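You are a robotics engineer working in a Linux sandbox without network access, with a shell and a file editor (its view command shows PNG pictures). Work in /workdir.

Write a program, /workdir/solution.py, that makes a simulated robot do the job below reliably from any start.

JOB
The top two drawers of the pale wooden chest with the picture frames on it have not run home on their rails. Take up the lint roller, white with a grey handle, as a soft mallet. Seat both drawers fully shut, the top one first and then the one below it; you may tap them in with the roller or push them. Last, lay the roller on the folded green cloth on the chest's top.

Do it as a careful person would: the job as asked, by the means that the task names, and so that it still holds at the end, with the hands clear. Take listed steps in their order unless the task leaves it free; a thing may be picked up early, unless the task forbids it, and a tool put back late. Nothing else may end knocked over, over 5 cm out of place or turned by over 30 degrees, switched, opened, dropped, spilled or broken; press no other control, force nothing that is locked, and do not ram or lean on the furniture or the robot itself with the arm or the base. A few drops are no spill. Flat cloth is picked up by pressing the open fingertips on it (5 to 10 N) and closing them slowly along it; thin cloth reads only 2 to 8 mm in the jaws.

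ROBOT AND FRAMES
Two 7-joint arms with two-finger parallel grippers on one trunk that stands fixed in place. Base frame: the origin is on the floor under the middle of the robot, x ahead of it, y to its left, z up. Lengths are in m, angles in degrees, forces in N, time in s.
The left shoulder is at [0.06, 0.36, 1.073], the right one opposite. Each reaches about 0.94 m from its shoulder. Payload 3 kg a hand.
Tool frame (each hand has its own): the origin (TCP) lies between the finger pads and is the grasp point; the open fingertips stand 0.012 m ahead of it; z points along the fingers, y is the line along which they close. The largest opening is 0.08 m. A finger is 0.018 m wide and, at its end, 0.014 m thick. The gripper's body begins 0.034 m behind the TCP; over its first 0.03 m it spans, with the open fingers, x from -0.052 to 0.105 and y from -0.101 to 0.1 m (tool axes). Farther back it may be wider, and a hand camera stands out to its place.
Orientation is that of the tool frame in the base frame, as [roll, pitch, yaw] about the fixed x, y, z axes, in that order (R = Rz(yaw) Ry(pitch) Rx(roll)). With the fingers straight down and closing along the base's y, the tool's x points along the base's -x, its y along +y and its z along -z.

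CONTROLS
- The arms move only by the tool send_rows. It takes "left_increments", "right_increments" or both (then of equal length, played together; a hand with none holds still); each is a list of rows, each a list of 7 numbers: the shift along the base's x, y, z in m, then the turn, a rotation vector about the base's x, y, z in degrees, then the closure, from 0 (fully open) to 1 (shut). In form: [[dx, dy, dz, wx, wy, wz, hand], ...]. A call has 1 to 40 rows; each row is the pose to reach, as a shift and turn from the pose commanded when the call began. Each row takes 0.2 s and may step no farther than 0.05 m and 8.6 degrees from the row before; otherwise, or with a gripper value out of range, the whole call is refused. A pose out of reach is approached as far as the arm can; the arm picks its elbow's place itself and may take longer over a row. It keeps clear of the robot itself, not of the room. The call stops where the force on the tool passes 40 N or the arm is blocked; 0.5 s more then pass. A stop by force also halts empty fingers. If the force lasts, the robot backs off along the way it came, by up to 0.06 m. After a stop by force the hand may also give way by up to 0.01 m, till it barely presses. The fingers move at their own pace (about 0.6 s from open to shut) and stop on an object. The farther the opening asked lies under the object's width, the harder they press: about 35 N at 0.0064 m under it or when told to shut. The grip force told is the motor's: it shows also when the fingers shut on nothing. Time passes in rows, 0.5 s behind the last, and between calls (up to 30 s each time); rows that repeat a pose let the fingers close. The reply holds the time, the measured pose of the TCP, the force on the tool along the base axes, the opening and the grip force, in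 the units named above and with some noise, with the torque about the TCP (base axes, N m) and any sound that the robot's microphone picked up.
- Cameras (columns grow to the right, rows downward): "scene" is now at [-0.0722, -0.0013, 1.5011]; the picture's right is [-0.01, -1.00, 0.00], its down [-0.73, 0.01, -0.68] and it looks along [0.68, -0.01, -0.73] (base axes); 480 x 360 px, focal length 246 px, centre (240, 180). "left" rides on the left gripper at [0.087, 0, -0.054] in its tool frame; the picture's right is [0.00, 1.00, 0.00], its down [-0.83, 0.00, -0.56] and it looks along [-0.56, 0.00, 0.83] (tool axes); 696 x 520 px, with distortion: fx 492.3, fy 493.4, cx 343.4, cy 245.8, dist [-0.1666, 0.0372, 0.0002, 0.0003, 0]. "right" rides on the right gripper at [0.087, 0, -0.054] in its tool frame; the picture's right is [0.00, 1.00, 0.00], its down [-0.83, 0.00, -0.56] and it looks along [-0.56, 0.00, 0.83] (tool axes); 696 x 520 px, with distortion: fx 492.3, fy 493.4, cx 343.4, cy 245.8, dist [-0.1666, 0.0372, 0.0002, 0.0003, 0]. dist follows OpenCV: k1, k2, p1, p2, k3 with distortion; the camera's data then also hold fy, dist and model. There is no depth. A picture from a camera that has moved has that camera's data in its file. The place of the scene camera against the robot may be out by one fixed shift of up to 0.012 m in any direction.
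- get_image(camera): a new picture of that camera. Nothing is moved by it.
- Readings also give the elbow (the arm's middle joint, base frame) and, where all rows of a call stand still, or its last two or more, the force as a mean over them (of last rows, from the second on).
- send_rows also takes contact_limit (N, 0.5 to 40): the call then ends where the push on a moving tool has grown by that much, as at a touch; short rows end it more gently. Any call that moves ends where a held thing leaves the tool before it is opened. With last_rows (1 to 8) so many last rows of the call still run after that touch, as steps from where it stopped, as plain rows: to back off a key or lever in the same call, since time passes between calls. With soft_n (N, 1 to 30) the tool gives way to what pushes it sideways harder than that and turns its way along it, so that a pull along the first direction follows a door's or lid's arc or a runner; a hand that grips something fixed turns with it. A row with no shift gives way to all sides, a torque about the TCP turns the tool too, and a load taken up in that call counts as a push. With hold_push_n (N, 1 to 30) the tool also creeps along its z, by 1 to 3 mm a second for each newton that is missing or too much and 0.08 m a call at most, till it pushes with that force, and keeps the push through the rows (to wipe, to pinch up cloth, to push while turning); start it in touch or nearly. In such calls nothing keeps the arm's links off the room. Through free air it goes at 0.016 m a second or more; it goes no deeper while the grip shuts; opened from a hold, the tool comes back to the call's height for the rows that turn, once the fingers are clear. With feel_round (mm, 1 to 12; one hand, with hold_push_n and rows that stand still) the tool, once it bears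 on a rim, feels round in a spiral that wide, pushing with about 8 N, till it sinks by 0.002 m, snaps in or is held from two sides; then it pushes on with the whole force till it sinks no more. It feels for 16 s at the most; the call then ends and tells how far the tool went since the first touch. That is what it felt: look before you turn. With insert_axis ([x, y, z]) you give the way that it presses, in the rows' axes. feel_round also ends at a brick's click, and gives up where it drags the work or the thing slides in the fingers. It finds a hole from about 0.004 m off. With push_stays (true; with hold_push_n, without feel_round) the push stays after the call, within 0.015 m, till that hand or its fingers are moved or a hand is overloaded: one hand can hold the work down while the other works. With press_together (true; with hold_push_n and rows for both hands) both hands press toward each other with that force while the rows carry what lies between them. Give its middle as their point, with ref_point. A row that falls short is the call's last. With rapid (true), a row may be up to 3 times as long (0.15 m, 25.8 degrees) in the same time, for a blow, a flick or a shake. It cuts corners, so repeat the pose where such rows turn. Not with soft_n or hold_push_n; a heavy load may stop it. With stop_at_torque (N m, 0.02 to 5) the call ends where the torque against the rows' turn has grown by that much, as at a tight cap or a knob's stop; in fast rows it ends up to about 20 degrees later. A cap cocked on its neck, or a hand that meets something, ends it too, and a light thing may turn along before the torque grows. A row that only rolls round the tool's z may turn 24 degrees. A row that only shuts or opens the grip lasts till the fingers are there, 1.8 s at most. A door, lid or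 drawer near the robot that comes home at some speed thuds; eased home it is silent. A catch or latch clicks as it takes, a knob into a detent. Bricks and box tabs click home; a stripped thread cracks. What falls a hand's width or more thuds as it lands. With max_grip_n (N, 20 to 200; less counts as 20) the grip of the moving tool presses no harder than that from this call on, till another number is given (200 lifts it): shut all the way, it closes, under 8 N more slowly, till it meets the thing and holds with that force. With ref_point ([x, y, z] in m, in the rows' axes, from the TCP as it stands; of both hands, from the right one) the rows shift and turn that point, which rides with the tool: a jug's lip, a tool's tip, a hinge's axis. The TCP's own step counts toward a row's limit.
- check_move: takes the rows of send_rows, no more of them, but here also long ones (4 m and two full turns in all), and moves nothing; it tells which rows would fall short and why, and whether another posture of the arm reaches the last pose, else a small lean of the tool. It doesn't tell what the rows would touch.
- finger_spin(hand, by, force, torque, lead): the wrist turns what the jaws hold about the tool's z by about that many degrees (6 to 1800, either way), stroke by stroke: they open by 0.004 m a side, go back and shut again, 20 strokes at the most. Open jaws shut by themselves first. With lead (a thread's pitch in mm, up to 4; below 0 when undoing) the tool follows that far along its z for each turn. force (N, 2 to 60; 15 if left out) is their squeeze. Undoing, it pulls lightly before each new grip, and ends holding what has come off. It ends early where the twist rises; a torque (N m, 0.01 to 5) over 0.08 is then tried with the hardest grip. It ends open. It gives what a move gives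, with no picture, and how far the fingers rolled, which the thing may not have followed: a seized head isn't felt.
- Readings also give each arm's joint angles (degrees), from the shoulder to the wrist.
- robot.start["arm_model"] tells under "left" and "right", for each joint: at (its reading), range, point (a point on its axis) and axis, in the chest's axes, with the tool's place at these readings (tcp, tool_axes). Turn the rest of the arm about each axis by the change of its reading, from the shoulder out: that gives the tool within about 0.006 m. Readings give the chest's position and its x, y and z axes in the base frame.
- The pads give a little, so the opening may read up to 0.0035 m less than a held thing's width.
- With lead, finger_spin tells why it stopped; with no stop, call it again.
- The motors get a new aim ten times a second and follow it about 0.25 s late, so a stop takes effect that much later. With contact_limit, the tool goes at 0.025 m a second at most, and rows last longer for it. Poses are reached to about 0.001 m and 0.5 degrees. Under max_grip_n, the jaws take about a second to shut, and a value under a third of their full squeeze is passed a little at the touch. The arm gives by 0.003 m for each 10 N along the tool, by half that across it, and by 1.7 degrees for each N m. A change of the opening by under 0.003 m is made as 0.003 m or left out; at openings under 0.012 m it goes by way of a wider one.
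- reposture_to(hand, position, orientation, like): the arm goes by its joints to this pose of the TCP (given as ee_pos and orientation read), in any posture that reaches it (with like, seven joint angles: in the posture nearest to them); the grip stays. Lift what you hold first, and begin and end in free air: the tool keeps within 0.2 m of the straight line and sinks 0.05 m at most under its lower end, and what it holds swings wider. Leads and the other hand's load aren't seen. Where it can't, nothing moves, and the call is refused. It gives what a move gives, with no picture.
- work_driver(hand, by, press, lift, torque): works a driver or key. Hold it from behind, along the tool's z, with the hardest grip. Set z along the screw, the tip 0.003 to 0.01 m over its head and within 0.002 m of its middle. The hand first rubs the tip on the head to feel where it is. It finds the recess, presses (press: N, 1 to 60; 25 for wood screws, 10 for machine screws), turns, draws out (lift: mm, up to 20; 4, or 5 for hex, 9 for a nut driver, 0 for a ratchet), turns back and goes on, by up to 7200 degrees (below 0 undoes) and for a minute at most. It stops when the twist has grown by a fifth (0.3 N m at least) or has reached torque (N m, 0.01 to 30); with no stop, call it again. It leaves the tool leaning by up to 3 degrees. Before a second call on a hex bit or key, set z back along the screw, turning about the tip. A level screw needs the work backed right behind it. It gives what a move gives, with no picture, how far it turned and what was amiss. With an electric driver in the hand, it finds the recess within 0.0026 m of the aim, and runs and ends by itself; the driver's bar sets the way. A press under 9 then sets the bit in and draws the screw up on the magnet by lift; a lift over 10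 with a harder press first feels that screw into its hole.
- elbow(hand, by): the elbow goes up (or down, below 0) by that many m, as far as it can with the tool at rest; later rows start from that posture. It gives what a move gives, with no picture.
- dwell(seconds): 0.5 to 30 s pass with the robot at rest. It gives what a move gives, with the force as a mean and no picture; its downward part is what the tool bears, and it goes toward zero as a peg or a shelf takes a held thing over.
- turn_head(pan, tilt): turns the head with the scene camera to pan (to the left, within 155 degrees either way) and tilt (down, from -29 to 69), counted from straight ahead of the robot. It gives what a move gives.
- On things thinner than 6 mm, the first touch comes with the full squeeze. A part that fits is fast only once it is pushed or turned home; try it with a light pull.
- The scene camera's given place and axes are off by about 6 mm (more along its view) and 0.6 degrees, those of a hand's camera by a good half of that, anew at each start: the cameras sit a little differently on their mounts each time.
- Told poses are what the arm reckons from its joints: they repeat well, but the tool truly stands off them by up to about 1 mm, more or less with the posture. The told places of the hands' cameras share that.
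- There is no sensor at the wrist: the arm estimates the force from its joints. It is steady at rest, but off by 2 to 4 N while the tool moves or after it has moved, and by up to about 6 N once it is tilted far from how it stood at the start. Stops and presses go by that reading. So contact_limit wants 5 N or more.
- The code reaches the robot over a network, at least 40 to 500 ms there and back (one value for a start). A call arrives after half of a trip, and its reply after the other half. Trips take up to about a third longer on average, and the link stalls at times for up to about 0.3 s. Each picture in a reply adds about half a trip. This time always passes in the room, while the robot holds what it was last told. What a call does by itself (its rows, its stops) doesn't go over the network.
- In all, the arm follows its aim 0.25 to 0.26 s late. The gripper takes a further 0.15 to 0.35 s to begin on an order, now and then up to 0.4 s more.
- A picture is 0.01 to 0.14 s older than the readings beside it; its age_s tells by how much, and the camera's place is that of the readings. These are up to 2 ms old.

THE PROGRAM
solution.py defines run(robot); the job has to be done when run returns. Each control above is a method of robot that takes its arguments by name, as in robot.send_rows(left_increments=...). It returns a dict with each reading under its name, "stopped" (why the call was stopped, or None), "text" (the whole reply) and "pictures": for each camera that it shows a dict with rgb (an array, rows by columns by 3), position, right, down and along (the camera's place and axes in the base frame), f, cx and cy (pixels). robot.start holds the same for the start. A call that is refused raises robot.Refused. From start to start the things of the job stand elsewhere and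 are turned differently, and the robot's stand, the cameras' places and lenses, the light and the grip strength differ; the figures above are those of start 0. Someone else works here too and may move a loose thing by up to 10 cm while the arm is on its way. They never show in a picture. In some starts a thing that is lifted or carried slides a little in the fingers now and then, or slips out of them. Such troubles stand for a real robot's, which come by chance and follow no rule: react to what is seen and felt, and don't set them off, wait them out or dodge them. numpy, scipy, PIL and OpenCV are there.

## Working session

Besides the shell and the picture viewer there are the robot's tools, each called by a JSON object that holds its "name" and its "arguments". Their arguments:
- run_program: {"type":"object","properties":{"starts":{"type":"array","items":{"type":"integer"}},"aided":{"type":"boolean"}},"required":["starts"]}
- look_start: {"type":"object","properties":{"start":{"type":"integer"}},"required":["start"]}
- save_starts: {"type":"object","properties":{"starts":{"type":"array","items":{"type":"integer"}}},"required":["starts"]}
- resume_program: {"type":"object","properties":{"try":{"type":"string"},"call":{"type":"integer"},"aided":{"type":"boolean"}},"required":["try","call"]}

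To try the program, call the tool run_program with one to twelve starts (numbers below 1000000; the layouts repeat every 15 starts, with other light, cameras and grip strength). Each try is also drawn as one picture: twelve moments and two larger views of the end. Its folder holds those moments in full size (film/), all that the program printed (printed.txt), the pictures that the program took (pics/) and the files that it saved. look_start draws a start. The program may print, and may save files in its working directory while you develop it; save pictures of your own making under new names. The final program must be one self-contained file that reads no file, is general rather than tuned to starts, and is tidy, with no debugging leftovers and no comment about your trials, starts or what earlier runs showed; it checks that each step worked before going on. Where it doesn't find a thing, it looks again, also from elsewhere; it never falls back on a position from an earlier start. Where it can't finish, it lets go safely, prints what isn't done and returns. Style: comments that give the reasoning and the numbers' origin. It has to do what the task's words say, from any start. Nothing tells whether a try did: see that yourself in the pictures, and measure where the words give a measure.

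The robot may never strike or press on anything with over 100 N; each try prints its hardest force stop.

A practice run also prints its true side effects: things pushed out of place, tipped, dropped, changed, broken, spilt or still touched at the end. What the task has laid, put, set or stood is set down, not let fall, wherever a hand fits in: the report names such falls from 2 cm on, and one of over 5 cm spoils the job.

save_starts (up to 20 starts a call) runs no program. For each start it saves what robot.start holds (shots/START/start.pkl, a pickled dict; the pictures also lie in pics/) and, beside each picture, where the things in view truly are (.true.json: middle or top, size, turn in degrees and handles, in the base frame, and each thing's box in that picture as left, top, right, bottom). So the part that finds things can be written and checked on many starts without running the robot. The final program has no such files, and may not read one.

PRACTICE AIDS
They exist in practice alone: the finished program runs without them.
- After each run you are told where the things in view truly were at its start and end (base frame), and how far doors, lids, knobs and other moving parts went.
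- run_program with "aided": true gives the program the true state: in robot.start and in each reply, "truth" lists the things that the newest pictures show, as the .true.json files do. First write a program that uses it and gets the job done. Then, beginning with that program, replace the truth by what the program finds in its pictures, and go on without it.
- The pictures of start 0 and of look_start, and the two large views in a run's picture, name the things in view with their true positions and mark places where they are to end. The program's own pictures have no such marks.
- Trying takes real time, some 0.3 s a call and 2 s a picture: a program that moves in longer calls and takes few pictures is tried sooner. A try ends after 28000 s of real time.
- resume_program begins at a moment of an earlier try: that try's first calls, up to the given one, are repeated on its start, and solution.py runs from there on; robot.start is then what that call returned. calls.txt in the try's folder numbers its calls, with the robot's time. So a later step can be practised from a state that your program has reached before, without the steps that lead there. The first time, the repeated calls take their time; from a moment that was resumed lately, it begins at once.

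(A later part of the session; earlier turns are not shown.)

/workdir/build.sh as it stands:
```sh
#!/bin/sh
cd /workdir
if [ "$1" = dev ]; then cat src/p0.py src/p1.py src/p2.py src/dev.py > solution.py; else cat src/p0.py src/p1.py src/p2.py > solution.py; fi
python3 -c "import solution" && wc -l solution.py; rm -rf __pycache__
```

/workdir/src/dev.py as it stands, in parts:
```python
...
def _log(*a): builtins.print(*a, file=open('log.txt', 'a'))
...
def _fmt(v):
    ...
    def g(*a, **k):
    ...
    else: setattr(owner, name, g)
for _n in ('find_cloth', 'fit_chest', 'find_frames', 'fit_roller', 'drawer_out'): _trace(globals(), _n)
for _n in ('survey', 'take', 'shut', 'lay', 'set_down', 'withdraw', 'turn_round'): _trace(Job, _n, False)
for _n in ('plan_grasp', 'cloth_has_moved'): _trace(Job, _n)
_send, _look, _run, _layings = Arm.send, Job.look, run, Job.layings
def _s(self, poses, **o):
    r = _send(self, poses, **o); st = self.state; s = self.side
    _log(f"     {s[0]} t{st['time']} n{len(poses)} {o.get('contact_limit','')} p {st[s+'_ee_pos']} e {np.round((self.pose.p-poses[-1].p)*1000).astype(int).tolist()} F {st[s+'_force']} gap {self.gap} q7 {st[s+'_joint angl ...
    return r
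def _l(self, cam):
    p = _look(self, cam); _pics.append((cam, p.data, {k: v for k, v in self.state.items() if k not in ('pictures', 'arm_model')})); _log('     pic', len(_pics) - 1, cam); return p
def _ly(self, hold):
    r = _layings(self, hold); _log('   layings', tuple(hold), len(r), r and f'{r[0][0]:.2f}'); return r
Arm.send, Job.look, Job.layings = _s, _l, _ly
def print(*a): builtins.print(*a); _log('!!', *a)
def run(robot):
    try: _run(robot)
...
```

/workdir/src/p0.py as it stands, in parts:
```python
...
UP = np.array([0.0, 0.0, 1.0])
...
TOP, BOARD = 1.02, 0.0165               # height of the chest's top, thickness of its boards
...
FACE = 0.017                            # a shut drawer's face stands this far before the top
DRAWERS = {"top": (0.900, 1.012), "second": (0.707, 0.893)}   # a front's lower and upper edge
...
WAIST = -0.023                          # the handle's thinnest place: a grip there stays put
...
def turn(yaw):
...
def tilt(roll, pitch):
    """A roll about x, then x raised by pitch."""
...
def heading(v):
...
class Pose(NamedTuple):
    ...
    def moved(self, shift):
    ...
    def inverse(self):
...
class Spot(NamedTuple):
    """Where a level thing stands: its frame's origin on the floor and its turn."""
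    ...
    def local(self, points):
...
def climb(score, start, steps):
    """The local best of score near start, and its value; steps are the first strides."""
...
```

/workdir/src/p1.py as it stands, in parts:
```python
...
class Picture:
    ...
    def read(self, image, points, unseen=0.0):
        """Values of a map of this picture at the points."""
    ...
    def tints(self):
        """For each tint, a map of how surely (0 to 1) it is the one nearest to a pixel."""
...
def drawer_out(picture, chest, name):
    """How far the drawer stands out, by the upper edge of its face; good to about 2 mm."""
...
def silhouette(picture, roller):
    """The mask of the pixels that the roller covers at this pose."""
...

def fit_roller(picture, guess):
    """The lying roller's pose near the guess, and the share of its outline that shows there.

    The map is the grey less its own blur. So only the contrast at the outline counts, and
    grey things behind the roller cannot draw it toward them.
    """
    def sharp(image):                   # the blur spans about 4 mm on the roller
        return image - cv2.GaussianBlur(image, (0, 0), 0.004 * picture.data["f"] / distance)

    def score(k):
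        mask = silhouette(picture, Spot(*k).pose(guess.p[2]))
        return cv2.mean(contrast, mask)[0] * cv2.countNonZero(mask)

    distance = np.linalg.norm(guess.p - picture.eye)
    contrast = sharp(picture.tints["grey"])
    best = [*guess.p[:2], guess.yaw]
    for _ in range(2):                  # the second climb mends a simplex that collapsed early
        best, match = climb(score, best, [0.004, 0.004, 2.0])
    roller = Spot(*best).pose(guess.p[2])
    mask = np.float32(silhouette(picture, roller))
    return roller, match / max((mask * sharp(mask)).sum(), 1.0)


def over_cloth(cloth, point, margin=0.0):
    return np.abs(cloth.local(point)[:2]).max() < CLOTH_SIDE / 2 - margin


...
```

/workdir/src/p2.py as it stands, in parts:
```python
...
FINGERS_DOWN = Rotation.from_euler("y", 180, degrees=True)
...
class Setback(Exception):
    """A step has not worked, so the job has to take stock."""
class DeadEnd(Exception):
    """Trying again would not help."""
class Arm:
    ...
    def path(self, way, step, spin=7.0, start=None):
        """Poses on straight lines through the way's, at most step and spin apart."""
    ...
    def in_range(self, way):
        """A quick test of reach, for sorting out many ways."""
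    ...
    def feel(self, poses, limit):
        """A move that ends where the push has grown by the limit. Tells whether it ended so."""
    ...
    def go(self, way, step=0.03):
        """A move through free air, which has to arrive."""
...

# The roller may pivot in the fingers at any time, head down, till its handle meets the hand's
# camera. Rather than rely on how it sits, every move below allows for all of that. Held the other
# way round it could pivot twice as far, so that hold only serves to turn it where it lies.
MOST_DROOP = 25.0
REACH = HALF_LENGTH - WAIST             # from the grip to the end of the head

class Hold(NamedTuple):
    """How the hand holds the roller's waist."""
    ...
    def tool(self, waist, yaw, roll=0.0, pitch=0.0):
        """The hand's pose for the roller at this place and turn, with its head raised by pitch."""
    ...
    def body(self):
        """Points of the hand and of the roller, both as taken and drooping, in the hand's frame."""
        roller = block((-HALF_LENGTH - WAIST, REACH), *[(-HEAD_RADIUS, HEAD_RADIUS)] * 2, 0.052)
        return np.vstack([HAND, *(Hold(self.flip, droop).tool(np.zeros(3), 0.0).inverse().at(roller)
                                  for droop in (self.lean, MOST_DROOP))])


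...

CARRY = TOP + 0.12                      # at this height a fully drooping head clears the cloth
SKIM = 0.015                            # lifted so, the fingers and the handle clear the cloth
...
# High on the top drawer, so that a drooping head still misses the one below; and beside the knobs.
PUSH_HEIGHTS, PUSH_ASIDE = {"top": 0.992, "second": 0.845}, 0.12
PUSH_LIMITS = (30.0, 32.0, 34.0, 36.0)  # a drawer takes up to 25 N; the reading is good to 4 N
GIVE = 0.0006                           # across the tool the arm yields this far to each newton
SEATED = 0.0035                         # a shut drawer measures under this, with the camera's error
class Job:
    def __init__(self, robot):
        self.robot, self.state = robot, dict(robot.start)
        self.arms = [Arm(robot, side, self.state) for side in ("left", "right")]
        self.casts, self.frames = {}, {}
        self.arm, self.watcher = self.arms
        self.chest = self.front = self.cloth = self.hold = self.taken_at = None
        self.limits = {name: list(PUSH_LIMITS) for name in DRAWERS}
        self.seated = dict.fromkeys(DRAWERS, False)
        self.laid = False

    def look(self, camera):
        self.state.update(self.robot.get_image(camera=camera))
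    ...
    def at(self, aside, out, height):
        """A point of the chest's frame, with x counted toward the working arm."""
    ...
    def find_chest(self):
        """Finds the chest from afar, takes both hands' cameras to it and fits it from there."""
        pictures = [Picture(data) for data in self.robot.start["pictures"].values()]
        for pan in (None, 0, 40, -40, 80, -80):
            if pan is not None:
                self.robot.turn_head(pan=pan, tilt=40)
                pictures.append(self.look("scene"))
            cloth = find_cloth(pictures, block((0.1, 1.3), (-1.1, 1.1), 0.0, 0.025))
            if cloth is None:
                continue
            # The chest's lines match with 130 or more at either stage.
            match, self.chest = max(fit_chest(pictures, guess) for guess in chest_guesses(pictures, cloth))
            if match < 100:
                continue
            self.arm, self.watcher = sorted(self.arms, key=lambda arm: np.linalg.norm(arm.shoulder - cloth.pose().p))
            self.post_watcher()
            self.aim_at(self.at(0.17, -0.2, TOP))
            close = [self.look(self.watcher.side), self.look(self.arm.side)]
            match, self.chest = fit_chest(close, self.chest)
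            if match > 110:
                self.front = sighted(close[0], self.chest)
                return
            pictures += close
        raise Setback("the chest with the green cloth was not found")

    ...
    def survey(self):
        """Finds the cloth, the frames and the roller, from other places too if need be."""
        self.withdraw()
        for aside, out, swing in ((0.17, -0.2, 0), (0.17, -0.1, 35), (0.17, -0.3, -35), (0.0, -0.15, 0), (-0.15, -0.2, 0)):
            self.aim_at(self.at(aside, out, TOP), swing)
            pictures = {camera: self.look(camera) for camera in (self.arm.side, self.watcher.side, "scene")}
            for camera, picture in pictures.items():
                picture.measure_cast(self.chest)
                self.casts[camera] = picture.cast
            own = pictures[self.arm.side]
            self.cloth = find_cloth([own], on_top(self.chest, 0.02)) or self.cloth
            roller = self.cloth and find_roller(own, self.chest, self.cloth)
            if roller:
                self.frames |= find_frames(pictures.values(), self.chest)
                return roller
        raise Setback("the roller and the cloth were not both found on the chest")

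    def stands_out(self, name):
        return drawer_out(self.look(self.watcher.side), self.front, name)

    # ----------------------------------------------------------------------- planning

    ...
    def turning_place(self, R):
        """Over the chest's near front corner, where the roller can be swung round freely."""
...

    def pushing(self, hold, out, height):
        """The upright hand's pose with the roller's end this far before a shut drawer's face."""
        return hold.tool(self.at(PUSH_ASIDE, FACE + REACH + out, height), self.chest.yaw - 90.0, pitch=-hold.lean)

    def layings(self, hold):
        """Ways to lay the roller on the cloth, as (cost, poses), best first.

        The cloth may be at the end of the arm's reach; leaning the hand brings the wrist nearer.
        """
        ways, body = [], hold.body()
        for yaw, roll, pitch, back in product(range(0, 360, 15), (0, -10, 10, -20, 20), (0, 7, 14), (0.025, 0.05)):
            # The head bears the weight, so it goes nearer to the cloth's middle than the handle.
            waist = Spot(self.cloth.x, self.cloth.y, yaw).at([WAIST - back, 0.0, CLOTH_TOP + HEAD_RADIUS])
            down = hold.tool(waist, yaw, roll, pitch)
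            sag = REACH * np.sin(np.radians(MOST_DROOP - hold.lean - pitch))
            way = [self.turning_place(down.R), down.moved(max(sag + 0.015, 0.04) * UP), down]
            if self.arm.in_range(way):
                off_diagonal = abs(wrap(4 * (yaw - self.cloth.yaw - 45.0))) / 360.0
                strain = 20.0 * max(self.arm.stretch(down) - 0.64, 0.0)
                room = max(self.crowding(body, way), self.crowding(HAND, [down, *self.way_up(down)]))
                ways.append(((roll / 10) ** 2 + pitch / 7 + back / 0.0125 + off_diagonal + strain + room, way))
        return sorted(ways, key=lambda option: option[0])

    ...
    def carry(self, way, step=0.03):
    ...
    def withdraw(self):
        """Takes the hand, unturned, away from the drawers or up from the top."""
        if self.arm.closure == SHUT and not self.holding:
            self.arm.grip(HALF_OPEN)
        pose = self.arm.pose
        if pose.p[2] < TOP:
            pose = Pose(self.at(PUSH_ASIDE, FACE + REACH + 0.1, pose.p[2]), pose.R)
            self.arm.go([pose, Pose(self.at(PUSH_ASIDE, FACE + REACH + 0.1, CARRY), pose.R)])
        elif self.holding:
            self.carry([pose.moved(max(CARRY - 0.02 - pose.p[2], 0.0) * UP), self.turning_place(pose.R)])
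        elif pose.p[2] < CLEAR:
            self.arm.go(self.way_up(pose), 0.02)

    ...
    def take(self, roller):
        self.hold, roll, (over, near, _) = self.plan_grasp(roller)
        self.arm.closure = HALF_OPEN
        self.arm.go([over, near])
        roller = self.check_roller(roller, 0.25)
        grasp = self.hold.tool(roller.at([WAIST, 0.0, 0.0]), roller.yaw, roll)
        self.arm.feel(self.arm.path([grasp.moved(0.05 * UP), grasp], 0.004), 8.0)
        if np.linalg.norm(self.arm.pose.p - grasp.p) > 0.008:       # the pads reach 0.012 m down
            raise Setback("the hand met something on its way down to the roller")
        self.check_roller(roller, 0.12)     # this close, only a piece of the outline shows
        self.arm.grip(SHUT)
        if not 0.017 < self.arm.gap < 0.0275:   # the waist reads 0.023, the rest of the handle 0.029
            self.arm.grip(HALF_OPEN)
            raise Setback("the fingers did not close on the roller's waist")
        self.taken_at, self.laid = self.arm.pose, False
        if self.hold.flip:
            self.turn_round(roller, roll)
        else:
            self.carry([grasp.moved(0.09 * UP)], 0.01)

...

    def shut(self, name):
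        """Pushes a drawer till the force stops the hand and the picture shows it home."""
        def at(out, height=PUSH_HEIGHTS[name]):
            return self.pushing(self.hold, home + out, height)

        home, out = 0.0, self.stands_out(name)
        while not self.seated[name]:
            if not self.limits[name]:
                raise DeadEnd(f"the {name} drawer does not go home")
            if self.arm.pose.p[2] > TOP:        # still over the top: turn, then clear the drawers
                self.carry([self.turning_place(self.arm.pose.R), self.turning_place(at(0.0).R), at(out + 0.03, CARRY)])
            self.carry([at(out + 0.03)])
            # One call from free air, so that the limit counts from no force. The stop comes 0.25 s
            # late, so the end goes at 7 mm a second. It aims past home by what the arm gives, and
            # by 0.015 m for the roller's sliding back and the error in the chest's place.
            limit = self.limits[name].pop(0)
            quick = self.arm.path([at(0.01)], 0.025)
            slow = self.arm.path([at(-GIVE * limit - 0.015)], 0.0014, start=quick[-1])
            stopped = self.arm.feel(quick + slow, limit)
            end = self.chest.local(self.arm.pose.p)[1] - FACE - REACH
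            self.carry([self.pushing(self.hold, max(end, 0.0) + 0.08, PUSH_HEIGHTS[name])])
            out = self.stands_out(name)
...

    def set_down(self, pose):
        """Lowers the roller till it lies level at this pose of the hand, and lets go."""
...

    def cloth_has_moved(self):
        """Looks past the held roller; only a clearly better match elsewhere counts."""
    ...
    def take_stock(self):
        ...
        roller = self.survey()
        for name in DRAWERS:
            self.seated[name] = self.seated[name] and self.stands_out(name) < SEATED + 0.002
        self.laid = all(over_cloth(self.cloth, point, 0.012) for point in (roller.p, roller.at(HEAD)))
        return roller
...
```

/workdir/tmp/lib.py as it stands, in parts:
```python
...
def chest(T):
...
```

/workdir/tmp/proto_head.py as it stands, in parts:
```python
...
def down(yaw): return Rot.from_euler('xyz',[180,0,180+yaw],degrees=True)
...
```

View /workdir/tmp/a.png

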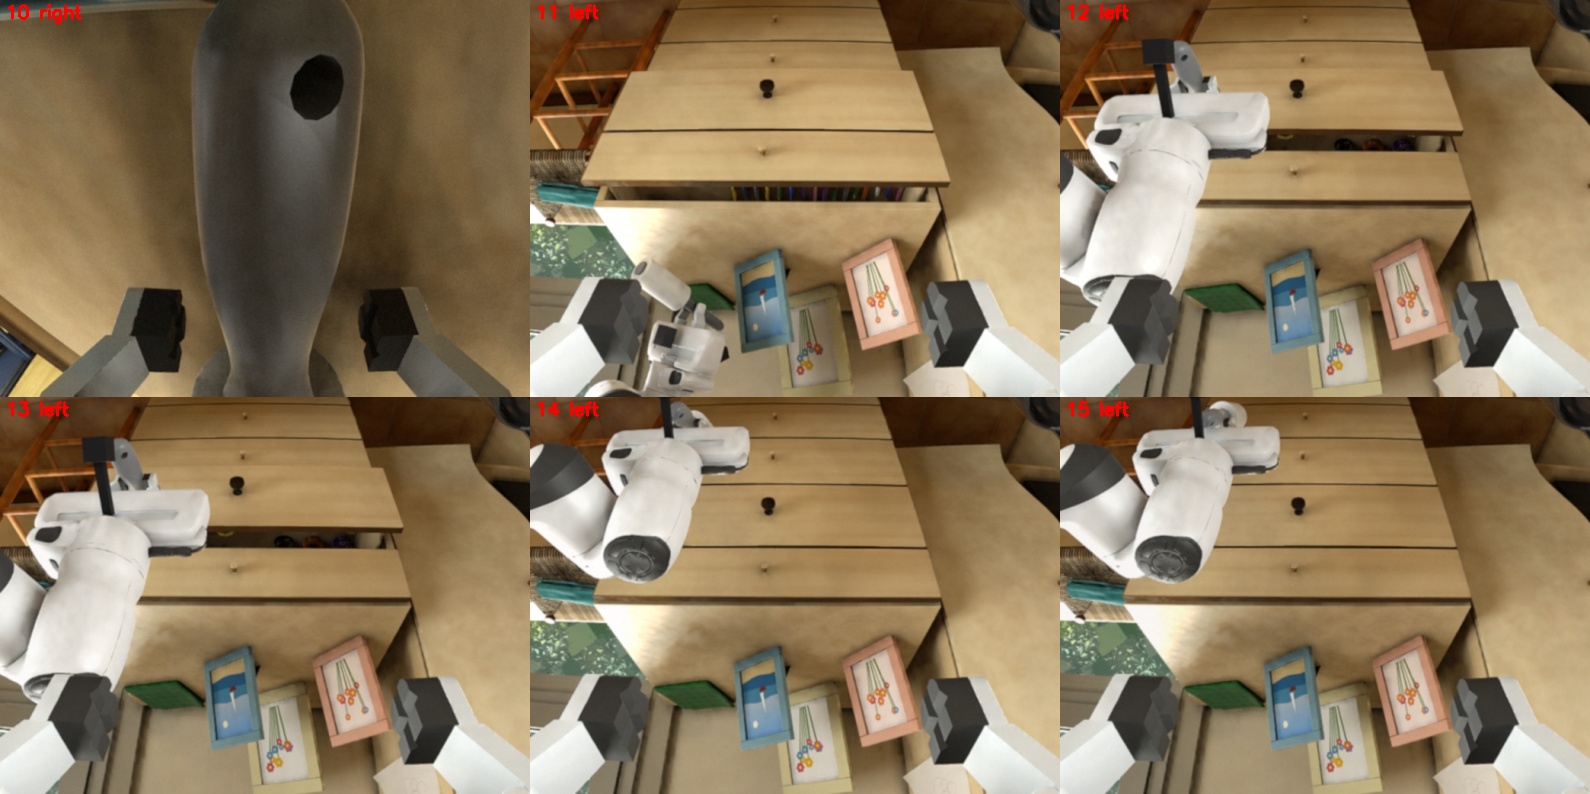

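View /workdir/tmp/b.png

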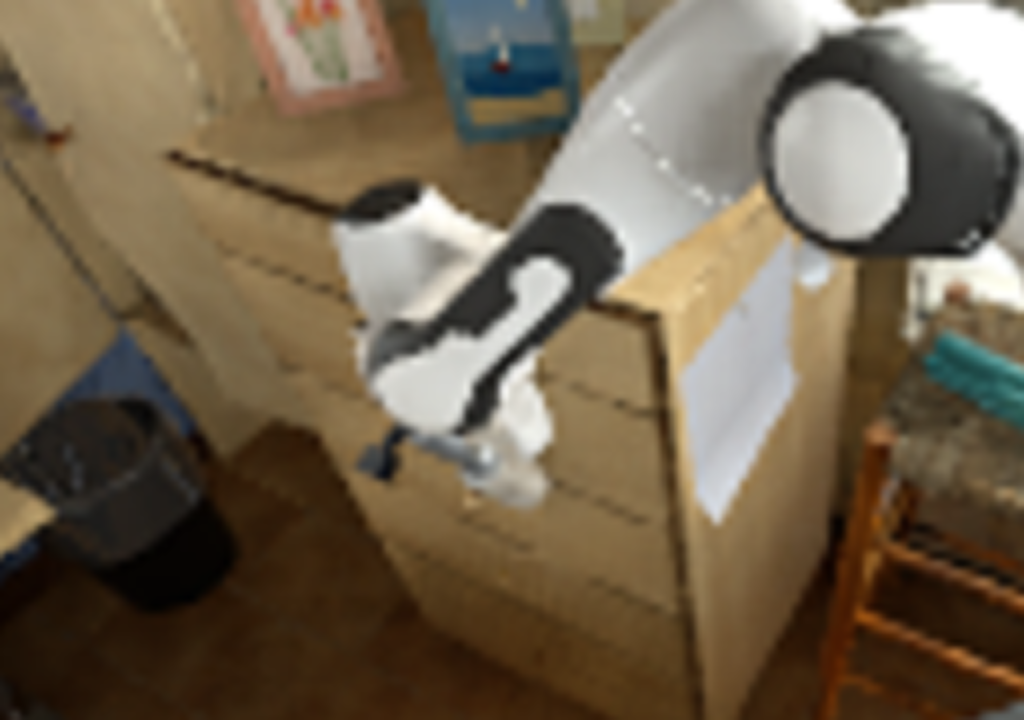

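```bash
cd /workdir && for d in runs/005_start*; do echo -n "${d#runs/005_} "; grep -E "^ +[a-z0-9]+ roller" $d/log.txt | awk '{ for(i=1;i<=NF;i++) if($i=="in"){p=$(i-1); s=""; for(j=i+2;j<=NF;j++){ if($j=="drawers")break; s=s $j " "}; gsub(/[\[\]]/,"",s); split(s,a," "); printf "%s:%s(%d,%d) ", substr($1,1,4), p, a[1]*1000, a[3]*1000 } }'; echo; done; sed -n 95,119p src/proto2.py | cut -c1-260
```

```text
start16 surv:0(-97,315) near:0(-23,90) down:0(-23,0) shut:0(-23,-1) lift:0(-23,-1) out:0(-24,0) turn:1(-24,0) pre:2(-24,0) home:6(-20,0) pre:9(-19,3) home:9(-18,3) up:9(-18,2) turn:9(-18,2) over:9(-18,3) set:8(-18,1) end:0(-112,294) 
start17 surv:0(-92,315) near:0(-24,90) down:0(-23,-2) shut:0(-23,-2) lift:0(-18,77) surv:0(-96,315) near:0(-23,89) down:0(-23,-1) shut:0(-23,-1) lift:16(-22,9) out:16(-21,9) turn:22(-21,12) pre:21(-21,11) home:22(-16,11) pre:22(-16,11) home:22(-16,11) up:22(-16,10) turn:20(-16,10) over:19(-16,10) set:19(-17,8) end:18(-231,296) 
start18 surv:0(-98,315) near:0(-23,90) down:0(-23,-1) shut:0(-23,-1) lift:1(-23,-1) out:1(-23,-1) turn:1(-24,0) pre:1(-24,0) home:6(-18,0) pre:8(-19,2) home:8(-18,0) up:8(-18,1) turn:8(-18,0) over:9(-18,2) set:8(-17,0) end:0(-190,297) 
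start19 surv:0(-125,315) near:0(-23,90) down:0(-23,-1) shut:0(-23,-1) lift:1(-22,-1) out:2(-23,0) turn:11(-23,5) pre:11(-22,5) home:12(-17,5) pre:12(-17,5) home:12(-17,5) up:12(-16,5) turn:13(-17,7) over:16(-17,8) set:14(-18,8) end:0(-237,298) 
start20 surv:0(-94,314) near:90(-27,90) surv:90(-128,316) near:90(-23,90) down:90(-23,-1) shut:90(-23,-1) lift:90(-23,0) out:90(-23,0) turn:90(-22,0) pre:90(-24,0) home:89(-21,-1) pre:89(-21,0) home:89(-20,-1) up:89(-20,-2) turn:89(-20,0) over:88(-21,-1) set:89(-19,-1) end:90(-215,297) 
start21 surv:0(-92,316) near:0(23,89) down:2(36,0) surv:0(-174,317) near:0(37,83) down:0(24,-5) shut:0(24,-5) lift:6(24,-2) out:6(23,-2) turn:16(22,3) pre:17(24,3) home:18(16,4) pre:17(16,5) home:18(16,5) up:17(16,4) turn:15(16,5) over:15(17,5) set:3(17,2) end:0(-182,317) 
start23 surv:0(-80,314) near:0(22,90) down:0(23,0) shut:0(24,0) lift:1(23,-1) out:1(23,0) turn:1(23,1) pre:2(24,0) home:5(19,0) pre:5(19,0) home:5(19,1) up:5(19,0) turn:5(19,0) over:5(19,1) set:6(20,1) end:0(-159,295) 
start24 surv:0(-82,314) near:0(-24,90) down:0(-23,-1) shut:0(-24,-1) lift:13(-23,7) out:13(-23,7) turn:14(-23,7) pre:14(-24,8) home:19(-18,8) pre:18(-18,10) home:19(-18,8) up:20(-18,9) turn:23(-17,11) over:23(-17,11) set:21(-17,10) end:108(-224,317) 
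start25 surv:0(-83,315) near:0(-23,90) down:0(-23,-2) shut:0(-24,-2) lift:1(-23,-1) out:1(-24,-1) turn:2(-22,0) pre:5(-23,1) home:6(-18,1) pre:6(-18,1) home:5(-19,1) up:5(-19,0) turn:5(-19,0) over:5(-20,0) set:5(-20,0) end:0(-130,296) 
start26 surv:0(-161,317) near:0(-25,90) down:0(-23,-1) shut:0(-23,-1) lift:13(-22,6) out:13(-22,7) turn:13(-23,8) pre:14(-23,7) home:17(-17,8) pre:16(-18,8) home:16(-17,8) up:17(-17,8) turn:16(-17,8) over:16(-17,8) set:9(-18,2) end:0(-202,297) 
start27 surv:0(-129,314) near:0(-23,90) down:0(-23,-1) shut:0(-23,0) lift:68(-22,80) surv:90(-97,314) near:90(-22,90) down:90(-23,-2) shut:90(-23,-1) lift:90(-23,-1) out:89(-22,5) turn:90(-22,4) pre:90(-21,4) home:89(-22,4) pre:88(-22,3) home:88(-21,4) up:89(-21,5) turn:99(-22,5) over:99(-21,6) set:99(-22,5) end:108(-219,298) 
start29 surv:0(-85,314) near:0(-23,90) down:0(-23,-1) shut:0(-23,-1) lift:0(-22,-1) out:0(-22,-1) turn:1(-22,0) pre:1(-23,0) home:0(-18,-1) pre:0(-19,-1) home:0(-19,0) up:0(-18,-2) turn:13(-18,-1) over:13(-18,1) set:13(-18,-1) end:18(-209,300) 
    try:
        eyes = sorted(itertools.product(np.arange(-.6, .3, .05), (.52, .58), (1.38, 1.33)), key=lambda e: abs(e[0] - .05) + e[1] - e[2])
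        for e in eyes:
            q = view(C(e), C([.05, 0, .97]))
            if np.linalg.norm((q.p - L.shoulder)[:2]) > .28 and L.reaches([q]): break
        print('eye', e); L.go([q], tag='park'); look('left', 'park')
        for attempt in range(4):
            A.go([survey()], tag='survey'); look('right', 'survey'); look('scene', 'survey')
            frames = [(Spot(*t['centre'][:2], t['yaw']), t['size']) for k, t in T.items() if k.startswith('photo frame')]
            frames.append((Spot(*C([0, -DEPTH - .1, 0])[:2], cy), (3, .2, 1.)))
            print([(k, np.round(chest.local(t['centre']), 3)) for k, t in T.items() if k.startswith('photo frame')])
            t = T['lint roller']; ro = Spot(*t['centre'][:2], t['yaw']); opts = []
            for flip, roll, pitch in itertools.product((0, 180), (0, -12, 12), (0, -10, 10)):
                grip = tilt(roll, pitch) * turn(flip) * FINGERS_DOWN
                g = Pose(ro.at([WAIST, 0, TOP + HEAD_RADIUS]), turn(ro.yaw) * grip)
                back = unit((A.shoulder - g.p) * [1, 1, 0]); near = g.moved(.09 * UP); over = near.moved(.12 * UP + .1 * back)
                cl = clearance(swept(A.path([over, near, g], spin=20), HAND), frames)
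                opts.append((flip / 180 * 1.5 + abs(roll) / 12 + abs(pitch) / 10 + 200 * max(0, .03 - cl), cl, flip, roll, pitch, grip, [over, near, g]))
            for cost, cl, flip, roll, pitch, grip, way in sorted(opts, key=lambda o: o[0]):
                if A.reaches(way): break
            print('grasp', round(cost, 2), round(cl, 3), flip, roll, pitch)
            A.go(way[:2], tag='near'); look('right', 'near')
            if np.linalg.norm(np.array(T['lint roller']['centre'][:2]) - ro[:2]) > .006: print('MOVED'); continue
            A.go(way[2:], .02, tag='down'); look('right', 'down')
            if np.linalg.norm(np.array(T['lint roller']['centre'][:2]) - ro[:2]) > .006: print('MOVED late'); A.go(way[1:2]); continue
```

```bash
cd /workdir && python3 - <<'EOF'
def edit(path):
    global s
    s = open(path).read()
def rep(a, b, n=1):
    global s
    assert s.count(a) == n, (a, s.count(a))
    s = s.replace(a, b)

edit('src/p1.py')
a = s.index('def fit_roller(picture, guess):'); b = s.index('def over_cloth(')
s = s[:a] + '''def fit_outline(picture, pose_of, guesses, steps):
    """The values for which the roller's pose fits best, and the share of its outline that shows.

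    The map is the grey less its own blur. So only the contrast at the outline counts, and
    grey things behind the roller cannot draw it toward them.
    """
    def sharp(image):                   # the blur spans about 4 mm on the roller
        return image - cv2.GaussianBlur(image, (0, 0), 0.004 * picture.data["f"] / distance)

    def score(values):
        mask = silhouette(picture, pose_of(*values))
        return cv2.mean(contrast, mask)[0] * cv2.countNonZero(mask)

    distance = np.linalg.norm(pose_of(*guesses[0]).p - picture.eye)
    contrast = sharp(picture.tints["grey"])
    best = max(guesses, key=score)
    for _ in range(2):                  # the second climb mends a simplex that collapsed early
        best, match = climb(score, best, steps)
    mask = np.float32(silhouette(picture, pose_of(*best)))
    return best, match / max((mask * sharp(mask)).sum(), 1.0)


def fit_roller(picture, guess):
    """The lying roller's pose near the guess, and the share of its outline that shows there."""
    def lying(*spot):
        return Spot(*spot).pose(guess.p[2])

    spot, share = fit_outline(picture, lying, [(*guess.p[:2], guess.yaw)], [0.004, 0.004, 2.0])
    return lying(*spot), share


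def fit_droop(picture, waist, yaw):
    """How far the head of the roller that is held there hangs down, and the share that shows."""
    def held(droop, slide):
        R = turn(yaw) * tilt(0.0, -droop)
        return Pose(waist + R.apply([slide - WAIST, 0.0, 0.0]), R)

    # The hand's body stops the roller 15 degrees up or 45 down, and the head 0.023 m back.
    guesses = list(product(range(-15, 52, 3), np.arange(-0.02, 0.021, 0.005)))
    (droop, _), share = fit_outline(picture, held, guesses, [2.0, 0.003])
    return droop, share


''' + s[b:]
open('src/p1.py', 'w').write(s)

edit('src/p2.py')
rep('''# The roller may pivot in the fingers at any time, head down, till its handle meets the hand's
# camera. Rather than rely on how it sits, every move below allows for all of that. Held the other
# way round it could pivot twice as far, so that hold only serves to turn it where it lies.
MOST_DROOP = 25.0
''', '''# The roller may pivot in the fingers at any time, head down. At 23 degrees its handle's tip meets
# the hand's camera, which as a rule stops it. Held the other way round it would pivot twice as
# far, so that hold only serves to turn it where it lies.
MOST_LEAN = 28.0                        # with more, the camera would be lower than the roller
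SAG = 30.0                              # the pivoting that every move leaves room for
''')
rep('''for droop in (self.lean, MOST_DROOP))])''', '''for droop in (self.lean, SAG))])''')
rep("CARRY = TOP + 0.12  ", "CARRY = TOP + 0.13  ")
rep('''PUSH_HEIGHTS, PUSH_ASIDE = {"top": 0.992, "second": 0.845}, 0.12
''', '''PUSH_HEIGHTS, PUSH_ASIDE = {"top": 0.985, "second": 0.845}, 0.12
''')
rep('''    def pushing(self, hold, out, height):
        """The upright hand's pose with the roller's end this far before a shut drawer's face."""
        return hold.tool(self.at(PUSH_ASIDE, FACE + REACH + out, height), self.chest.yaw - 90.0, pitch=-hold.lean)
''', '''    def showing_place(self, height, R=None):
        """Before the fronts, clear of open drawers; by default upright, with the roller side-on."""
        along = heading(self.at(-1.0, 0.0, 0.0) - self.at(0.0, 0.0, 0.0))
        return Pose(self.at(0.2, 0.24, height), R or turn(along) * FINGERS_DOWN)

    def pushing(self, name, out):
        """The hand's pose with the roller level and its end this far before a shut drawer's face.

        Only a push along the roller cannot buckle it in the fingers. The end is wide enough to
        bear a slant of 11 degrees, and some of that is used to ease the wrist.
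        """
        waist = self.at(PUSH_ASIDE, FACE + REACH + out, PUSH_HEIGHTS[name])
        return min((self.hold.tool(waist, self.chest.yaw - 90.0 + slant) for slant in (-6, 6)), key=self.arm.twist)
''')
rep('''            sag = REACH * np.sin(np.radians(MOST_DROOP - hold.lean - pitch))
            way = [self.turning_place(down.R), down.moved(max(sag + 0.015, 0.04) * UP), down]
            if self.arm.in_range(way):''', '''            sag = REACH * np.sin(np.radians(SAG - hold.lean - pitch))
            way = [self.turning_place(down.R), down.moved(max(sag + 0.01, 0.045) * UP), down]
            if hold.lean + pitch <= MOST_LEAN and self.arm.in_range(way):''')
rep('''        if pose.p[2] < TOP:
            pose = Pose(self.at(PUSH_ASIDE, FACE + REACH + 0.1, pose.p[2]), pose.R)
            self.arm.go([pose, Pose(self.at(PUSH_ASIDE, FACE + REACH + 0.1, CARRY), pose.R)])
''', '''        if pose.p[2] < TOP:
            self.arm.go([self.showing_place(pose.p[2], pose.R), self.showing_place(CARRY, pose.R)])
''')
a = s.index('    def shut(self, name):'); b = s.index('    def set_down(')
s = s[:a] + '''    def inspect(self):
        """Shows the roller to the watching camera and notes how it sits. Gives the picture."""
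        if self.arm.pose.p[2] > TOP:
            self.carry([self.turning_place(self.arm.pose.R), self.showing_place(CARRY)])
        self.carry([self.showing_place(PUSH_HEIGHTS["top"])])
        picture = self.look(self.watcher.side)
        droop, share = fit_droop(picture, self.arm.pose.p, self.arm.pose.yaw + 180.0)
        if share > 0.15:                # the hand hides half of it; a wrong pose shows less
            self.hold = Hold(0, min(droop, MOST_LEAN))
            self.loose = droop > MOST_LEAN
        return picture

    def push(self, name, out, home):
        """Pushes a drawer that stands this far out, and tells whether the force stopped the hand."""
        if not self.limits[name]:
            raise DeadEnd(f"the {name} drawer does not go home")
        limit = self.limits[name].pop(0)
        self.carry([self.pushing(name, home + out + 0.03)])
        # One call from free air, so that the limit counts from no force. The stop comes 0.25 s
        # late, so the end goes at 7 mm a second. It aims past home by what the arm gives, and by
        # 0.015 m for the roller's sliding back and the error in the chest's place.
        quick = self.arm.path([self.pushing(name, home + 0.01)], 0.025)
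        slow = self.arm.path([self.pushing(name, home - GIVE * limit - 0.015)], 0.0014, start=quick[-1])
        return self.arm.feel(quick + slow, limit)

    def shut_drawers(self):
        """A drawer counts as seated once the force has stopped the hand and it is seen to be home."""
        picture, home = self.inspect(), 0.0
        for name in DRAWERS:
            while not self.seated[name]:
                if self.loose:
                    self.put_back()
                    raise Setback("the roller had pivoted too far in the fingers")
                stopped = self.push(name, drawer_out(picture, self.front, name), home)
                end = self.chest.local(self.arm.pose.p)[1] - FACE - REACH
                self.carry([self.pushing(name, 0.06)])
                picture = self.inspect()
                out = drawer_out(picture, self.front, name)
                self.seated[name] = stopped and out < SEATED
                # A push that fell short tells where the hand will be once the drawer is home.
                home = 0.0 if self.seated[name] else np.clip(end - out, -0.025, 0.01)

''' + s[b:]
rep('''        self.taken_at, self.laid = self.arm.pose, False
''', '''        self.taken_at = Pose(self.arm.pose.p, turn(roller.yaw) * tilt(roll, 0.0))
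        self.laid = self.loose = False
''')
rep('''        self.laid = False

    def look''', '''        self.laid = self.loose = False

    def look''')
rep('''    def cloth_has_moved(self):''', '''    def put_back(self):
        """Sets the roller down where it was taken."""
        pose = Pose(self.taken_at.p, self.taken_at.R * self.hold.tool(np.zeros(3), 0.0).R)
        self.withdraw()
        self.carry([self.turning_place(pose.R), pose.moved(0.09 * UP)])
        self.set_down(pose)

    def cloth_has_moved(self):''')
rep('''                    for name in DRAWERS:
                        self.shut(name)
''', '''                    if not all(self.seated.values()):
                        self.shut_drawers()
''')
rep('''            self.withdraw()
            if self.holding:
                self.carry([self.turning_place(self.taken_at.R), self.taken_at.moved(0.08 * UP)])
                self.set_down(self.taken_at)
                self.withdraw()
''', '''            if self.holding:
                self.put_back()
            self.withdraw()
''')
rep('''        raise Setback("the roller and the cloth were not both found on the chest")''', '''        raise DeadEnd("the roller and the cloth were not both found on the chest")''')
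rep('''        raise Setback("the chest with the green cloth was not found")''', '''        raise DeadEnd("the chest with the green cloth was not found")''')
rep('''    def stands_out(self, name):
        return drawer_out(self.look(self.watcher.side), self.front, name)

''', '')
rep('''        for name in DRAWERS:
            self.seated[name] = self.seated[name] and self.stands_out(name) < SEATED + 0.002
''', '''        picture = self.look(self.watcher.side)
        for name in DRAWERS:
            self.seated[name] = self.seated[name] and drawer_out(picture, self.front, name) < SEATED + 0.002
''')
open('src/p2.py', 'w').write(s)

edit('src/dev.py')
rep("'fit_roller', 'drawer_out')", "'fit_roller', 'fit_droop', 'drawer_out')")
rep("'shut', 'lay'", "'inspect', 'push', 'put_back', 'lay'")
rep("_log('     pic', len(_pics) - 1, cam); return p", """_log('     pic', len(_pics) - 1, cam)
    for t in self.state.get('truth', []):
        if t['name'] == 'lint roller':
            h = self.arm.pose.inverse().at(np.array(t['centre'])); g = np.array(t['handles'][0]) - t['centre']
            _log('       TRUE roller', t['centre'], t['yaw'], 'pitch', round(np.degrees(np.arctan2(g[2], np.hypot(*g[:2]))), 1), 'in hand', np.round(h * 1000))
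    return p""")
rep("""    r = _layings(self, hold); _log('   layings', tuple(hold), len(r), r and f'{r[0][0]:.2f}'); return r""", """    r = _layings(self, hold); _log('   layings', _fmt(list(hold)), len(r), r and f'{r[0][0]:.2f}'); return r""")
rep("q7 {st[s+'_joint angles'][6]}\"", "q7 {st[s+'_joint angles'][6]} rot {(self.pose.R*poses[-1].R.inv()).magnitude()*57.3:.0f} elb {np.round(st[s+'_elbow'],2).tolist()}\"")
rep("(r or '')[:80]", "(r or '')[:60]")
open('src/dev.py', 'w').write(s)
EOF
grep -n "R or turn" src/p2.py; python3 -c "
from scipy.spatial.transform import Rotation as R
try: print(bool(R.identity()))
except Exception as e: print('ERR', e)"
```

```text
276:        return Pose(self.at(0.2, 0.24, height), R or turn(along) * FINGERS_DOWN)
True
```

```bash
cd /workdir && python3 - <<'EOF'
s = open('src/p2.py').read()
s = s.replace("R or turn(along) * FINGERS_DOWN)", "turn(along) * FINGERS_DOWN if R is None else R)")
open('src/p2.py', 'w').write(s)
EOF
./build.sh dev
```

```text
1055 solution.py
```

{"name": "run_program", "arguments": {"starts": [17,24,13,19], "aided": true}}

```text
start 17: the program ran to its end; ended at 96 s after 47 calls; force stops 0; side effects: none; picture: runs/010_start17/film.png
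truly, at the start (base frame, m): lint roller middle [0.622, -0.196, 1.046], turned 153.0 degrees; top chest drawer middle [0.762, 0.018, 0.944], slid to 0.05 (shut 0.0, open 0.36); fourth chest drawer middle [0.758, 0.023, 0.784], slid to 0.05 (shut 0.0, open 0.36); folded cleaning cloth middle [0.837, -0.337, 1.03], turned 64.0 degrees; colouring pencil middle [0.732, 0.082, 0.931], turned -136.0 degrees; colouring pencil middle [0.753, 0.094, 0.931], turned -134.0 degrees; colouring pencil middle [0.688, 0.028, 0.931], turned -135.0 degrees; colouring pencil middle [0.709, 0.04, 0.931], turned -135.0 degrees; colouring pencil middle [0.728, 0.05, 0.931], turned -134.0 degrees; colouring pencil middle [0.675, 0.009, 0.931], turned -136.0 degrees; colouring pencil middle [0.779, 0.1, 0.931], turned -134.0 degrees; colouring pencil middle [0.803, 0.137, 0.931], turned -134.0 degrees; colouring pencil middle [0.817, 0.153, 0.931], turned -136.0 degrees; colouring pencil middle [0.801, 0.111, 0.931], turned -134.0 degrees; colouring pencil middle [0.828, 0.172, 0.931], turned -136.0 degrees; photo frame middle [0.838, -0.058, 1.109], turned -93.0 degrees
truly, at the end (base frame, m): lint roller middle [0.798, -0.343, 1.066], turned 15.0 degrees; top chest drawer middle [0.798, -0.017, 0.944], slid to -0.0 (shut 0.0, open 0.36); fourth chest drawer middle [0.793, -0.013, 0.784], slid to -0.0 (shut 0.0, open 0.36); folded cleaning cloth middle [0.836, -0.337, 1.03], turned 64.0 degrees; window handle middle [0.71, -0.54, 1.5], turned to 0.0 degrees (shut 0.0, open 90.0); photo frame middle [0.838, -0.058, 1.109], turned -93.0 degrees
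truly, parts that move: top chest drawer slides from 0 (shut) to 360 (open) mm: 50 at the start, -0 to 50 on the way, -0 at the end; fourth chest drawer slides from 0 (shut) to 360 (open) mm: 50 at the start, -0 to 50 on the way, -0 at the end; window handle turns from 0 (shut) to 90 (open) degrees: 0 at the start, 0 to 0 on the way, 0 at the end; third chest drawer slides from 0 (shut) to 360 (open) mm: 0 at the start, 0 to 0 on the way, 0 at the end
Both drawers are shut and the roller lies on the cloth.

start 24: the program ran to its end; ended at 100 s after 47 calls; force stops 0; side effects: none; picture: runs/010_start24/film.png
truly, at the start (base frame, m): lint roller middle [0.583, -0.053, 1.046], turned 45.0 degrees; top chest drawer middle [0.762, 0.089, 0.944], slid to 0.05 (shut 0.0, open 0.36); fourth chest drawer middle [0.758, 0.093, 0.784], slid to 0.05 (shut 0.0, open 0.36); folded cleaning cloth middle [0.735, -0.205, 1.03], turned -138.0 degrees; photo frame middle [0.786, 0.016, 1.109], turned -93.0 degrees; colouring pencil middle [0.675, 0.08, 0.931], turned -136.0 degrees; colouring pencil middle [0.688, 0.098, 0.931], turned -135.0 degrees; photo frame middle [0.92, 0.206, 1.109], turned -83.0 degrees
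truly, at the end (base frame, m): lint roller middle [0.706, -0.207, 1.066], turned 0.0 degrees; top chest drawer middle [0.798, 0.054, 0.944], slid to -0.0 (shut 0.0, open 0.36); fourth chest drawer middle [0.793, 0.058, 0.784], slid to -0.0 (shut 0.0, open 0.36); folded cleaning cloth middle [0.735, -0.205, 1.03], turned -138.0 degrees; photo frame middle [0.786, 0.016, 1.109], turned -93.0 degrees
truly, parts that move: top chest drawer slides from 0 (shut) to 360 (open) mm: 50 at the start, -0 to 50 on the way, -0 at the end; fourth chest drawer slides from 0 (shut) to 360 (open) mm: 50 at the start, -0 to 50 on the way, -0 at the end; third chest drawer slides from 0 (shut) to 360 (open) mm: 0 at the start, 0 to 0 on the way, 0 at the end
Both drawers are shut and the roller lies on the cloth.

start 13: the program ran to its end; ended at 110 s after 54 calls; force stops 0; side effects: none; picture: runs/010_start13/film.png
truly, at the start (base frame, m): lint roller middle [0.42, -0.564, 1.046], turned 95.0 degrees; top chest drawer middle [0.652, -0.526, 0.944], slid to 0.05 (shut 0.0, open 0.36); fourth chest drawer middle [0.652, -0.52, 0.784], slid to 0.05 (shut 0.0, open 0.36); folded cleaning cloth middle [0.448, -0.822, 1.03], turned 43.0 degrees; photo frame middle [0.62, -0.594, 1.109], turned -138.0 degrees; colouring pencil middle [0.584, -0.471, 0.931], turned 179.0 degrees; colouring pencil middle [0.606, -0.467, 0.931], turned -180.0 degrees
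truly, at the end (base frame, m): lint roller middle [0.433, -0.769, 1.066], turned -61.0 degrees; top chest drawer middle [0.652, -0.576, 0.944], slid to -0.0 (shut 0.0, open 0.36); fourth chest drawer middle [0.652, -0.57, 0.784], slid to -0.0 (shut 0.0, open 0.36); folded cleaning cloth middle [0.448, -0.822, 1.03], turned 43.0 degrees; photo frame middle [0.62, -0.594, 1.109], turned -138.0 degrees
truly, parts that move: top chest drawer slides from 0 (shut) to 360 (open) mm: 50 at the start, -0 to 50 on the way, -0 at the end; fourth chest drawer slides from 0 (shut) to 360 (open) mm: 50 at the start, -0 to 50 on the way, -0 at the end; third chest drawer slides from 0 (shut) to 360 (open) mm: 0 at the start, 0 to 0 on the way, 0 at the end
Setback: the cloth is not where it was seen.
Both drawers are shut and the roller lies on the cloth.

start 19: the program ran to its end; ended at 98 s after 54 calls; force stops 0; side effects: none; picture: runs/010_start19/film.png
truly, at the start (base frame, m): lint roller middle [0.623, -0.04, 1.046], turned -9.0 degrees; top chest drawer middle [0.762, 0.089, 0.944], slid to 0.05 (shut 0.0, open 0.36); fourth chest drawer middle [0.758, 0.093, 0.784], slid to 0.05 (shut 0.0, open 0.36); folded cleaning cloth middle [0.849, -0.235, 1.03], turned -121.0 degrees; photo frame middle [0.914, 0.261, 1.109], turned -83.0 degrees; window handle middle [0.71, -0.47, 1.5], turned to 0.0 degrees (shut 0.0, open 90.0); photo frame middle [0.779, 0.072, 1.109], turned -93.0 degrees
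truly, at the end (base frame, m): lint roller middle [0.8, -0.271, 1.066], turned 14.0 degrees; top chest drawer middle [0.798, 0.054, 0.944], slid to -0.0 (shut 0.0, open 0.36); fourth chest drawer middle [0.793, 0.058, 0.784], slid to -0.0 (shut 0.0, open 0.36); folded cleaning cloth middle [0.849, -0.235, 1.03], turned -121.0 degrees; window handle middle [0.71, -0.47, 1.5], turned to 0.0 degrees (shut 0.0, open 90.0); photo frame middle [0.779, 0.072, 1.109], turned -93.0 degrees
truly, parts that move: top chest drawer slides from 0 (shut) to 360 (open) mm: 50 at the start, -0 to 50 on the way, -0 at the end; fourth chest drawer slides from 0 (shut) to 360 (open) mm: 50 at the start, -0 to 50 on the way, -0 at the end; window handle turns from 0 (shut) to 90 (open) degrees: 0 at the start, 0 to 0 on the way, 0 at the end; third chest drawer slides from 0 (shut) to 360 (open) mm: 0 at the start, 0 to 0 on the way, 0 at the end
Setback: the cloth is not where it was seen.
Both drawers are shut and the roller lies on the cloth.
```

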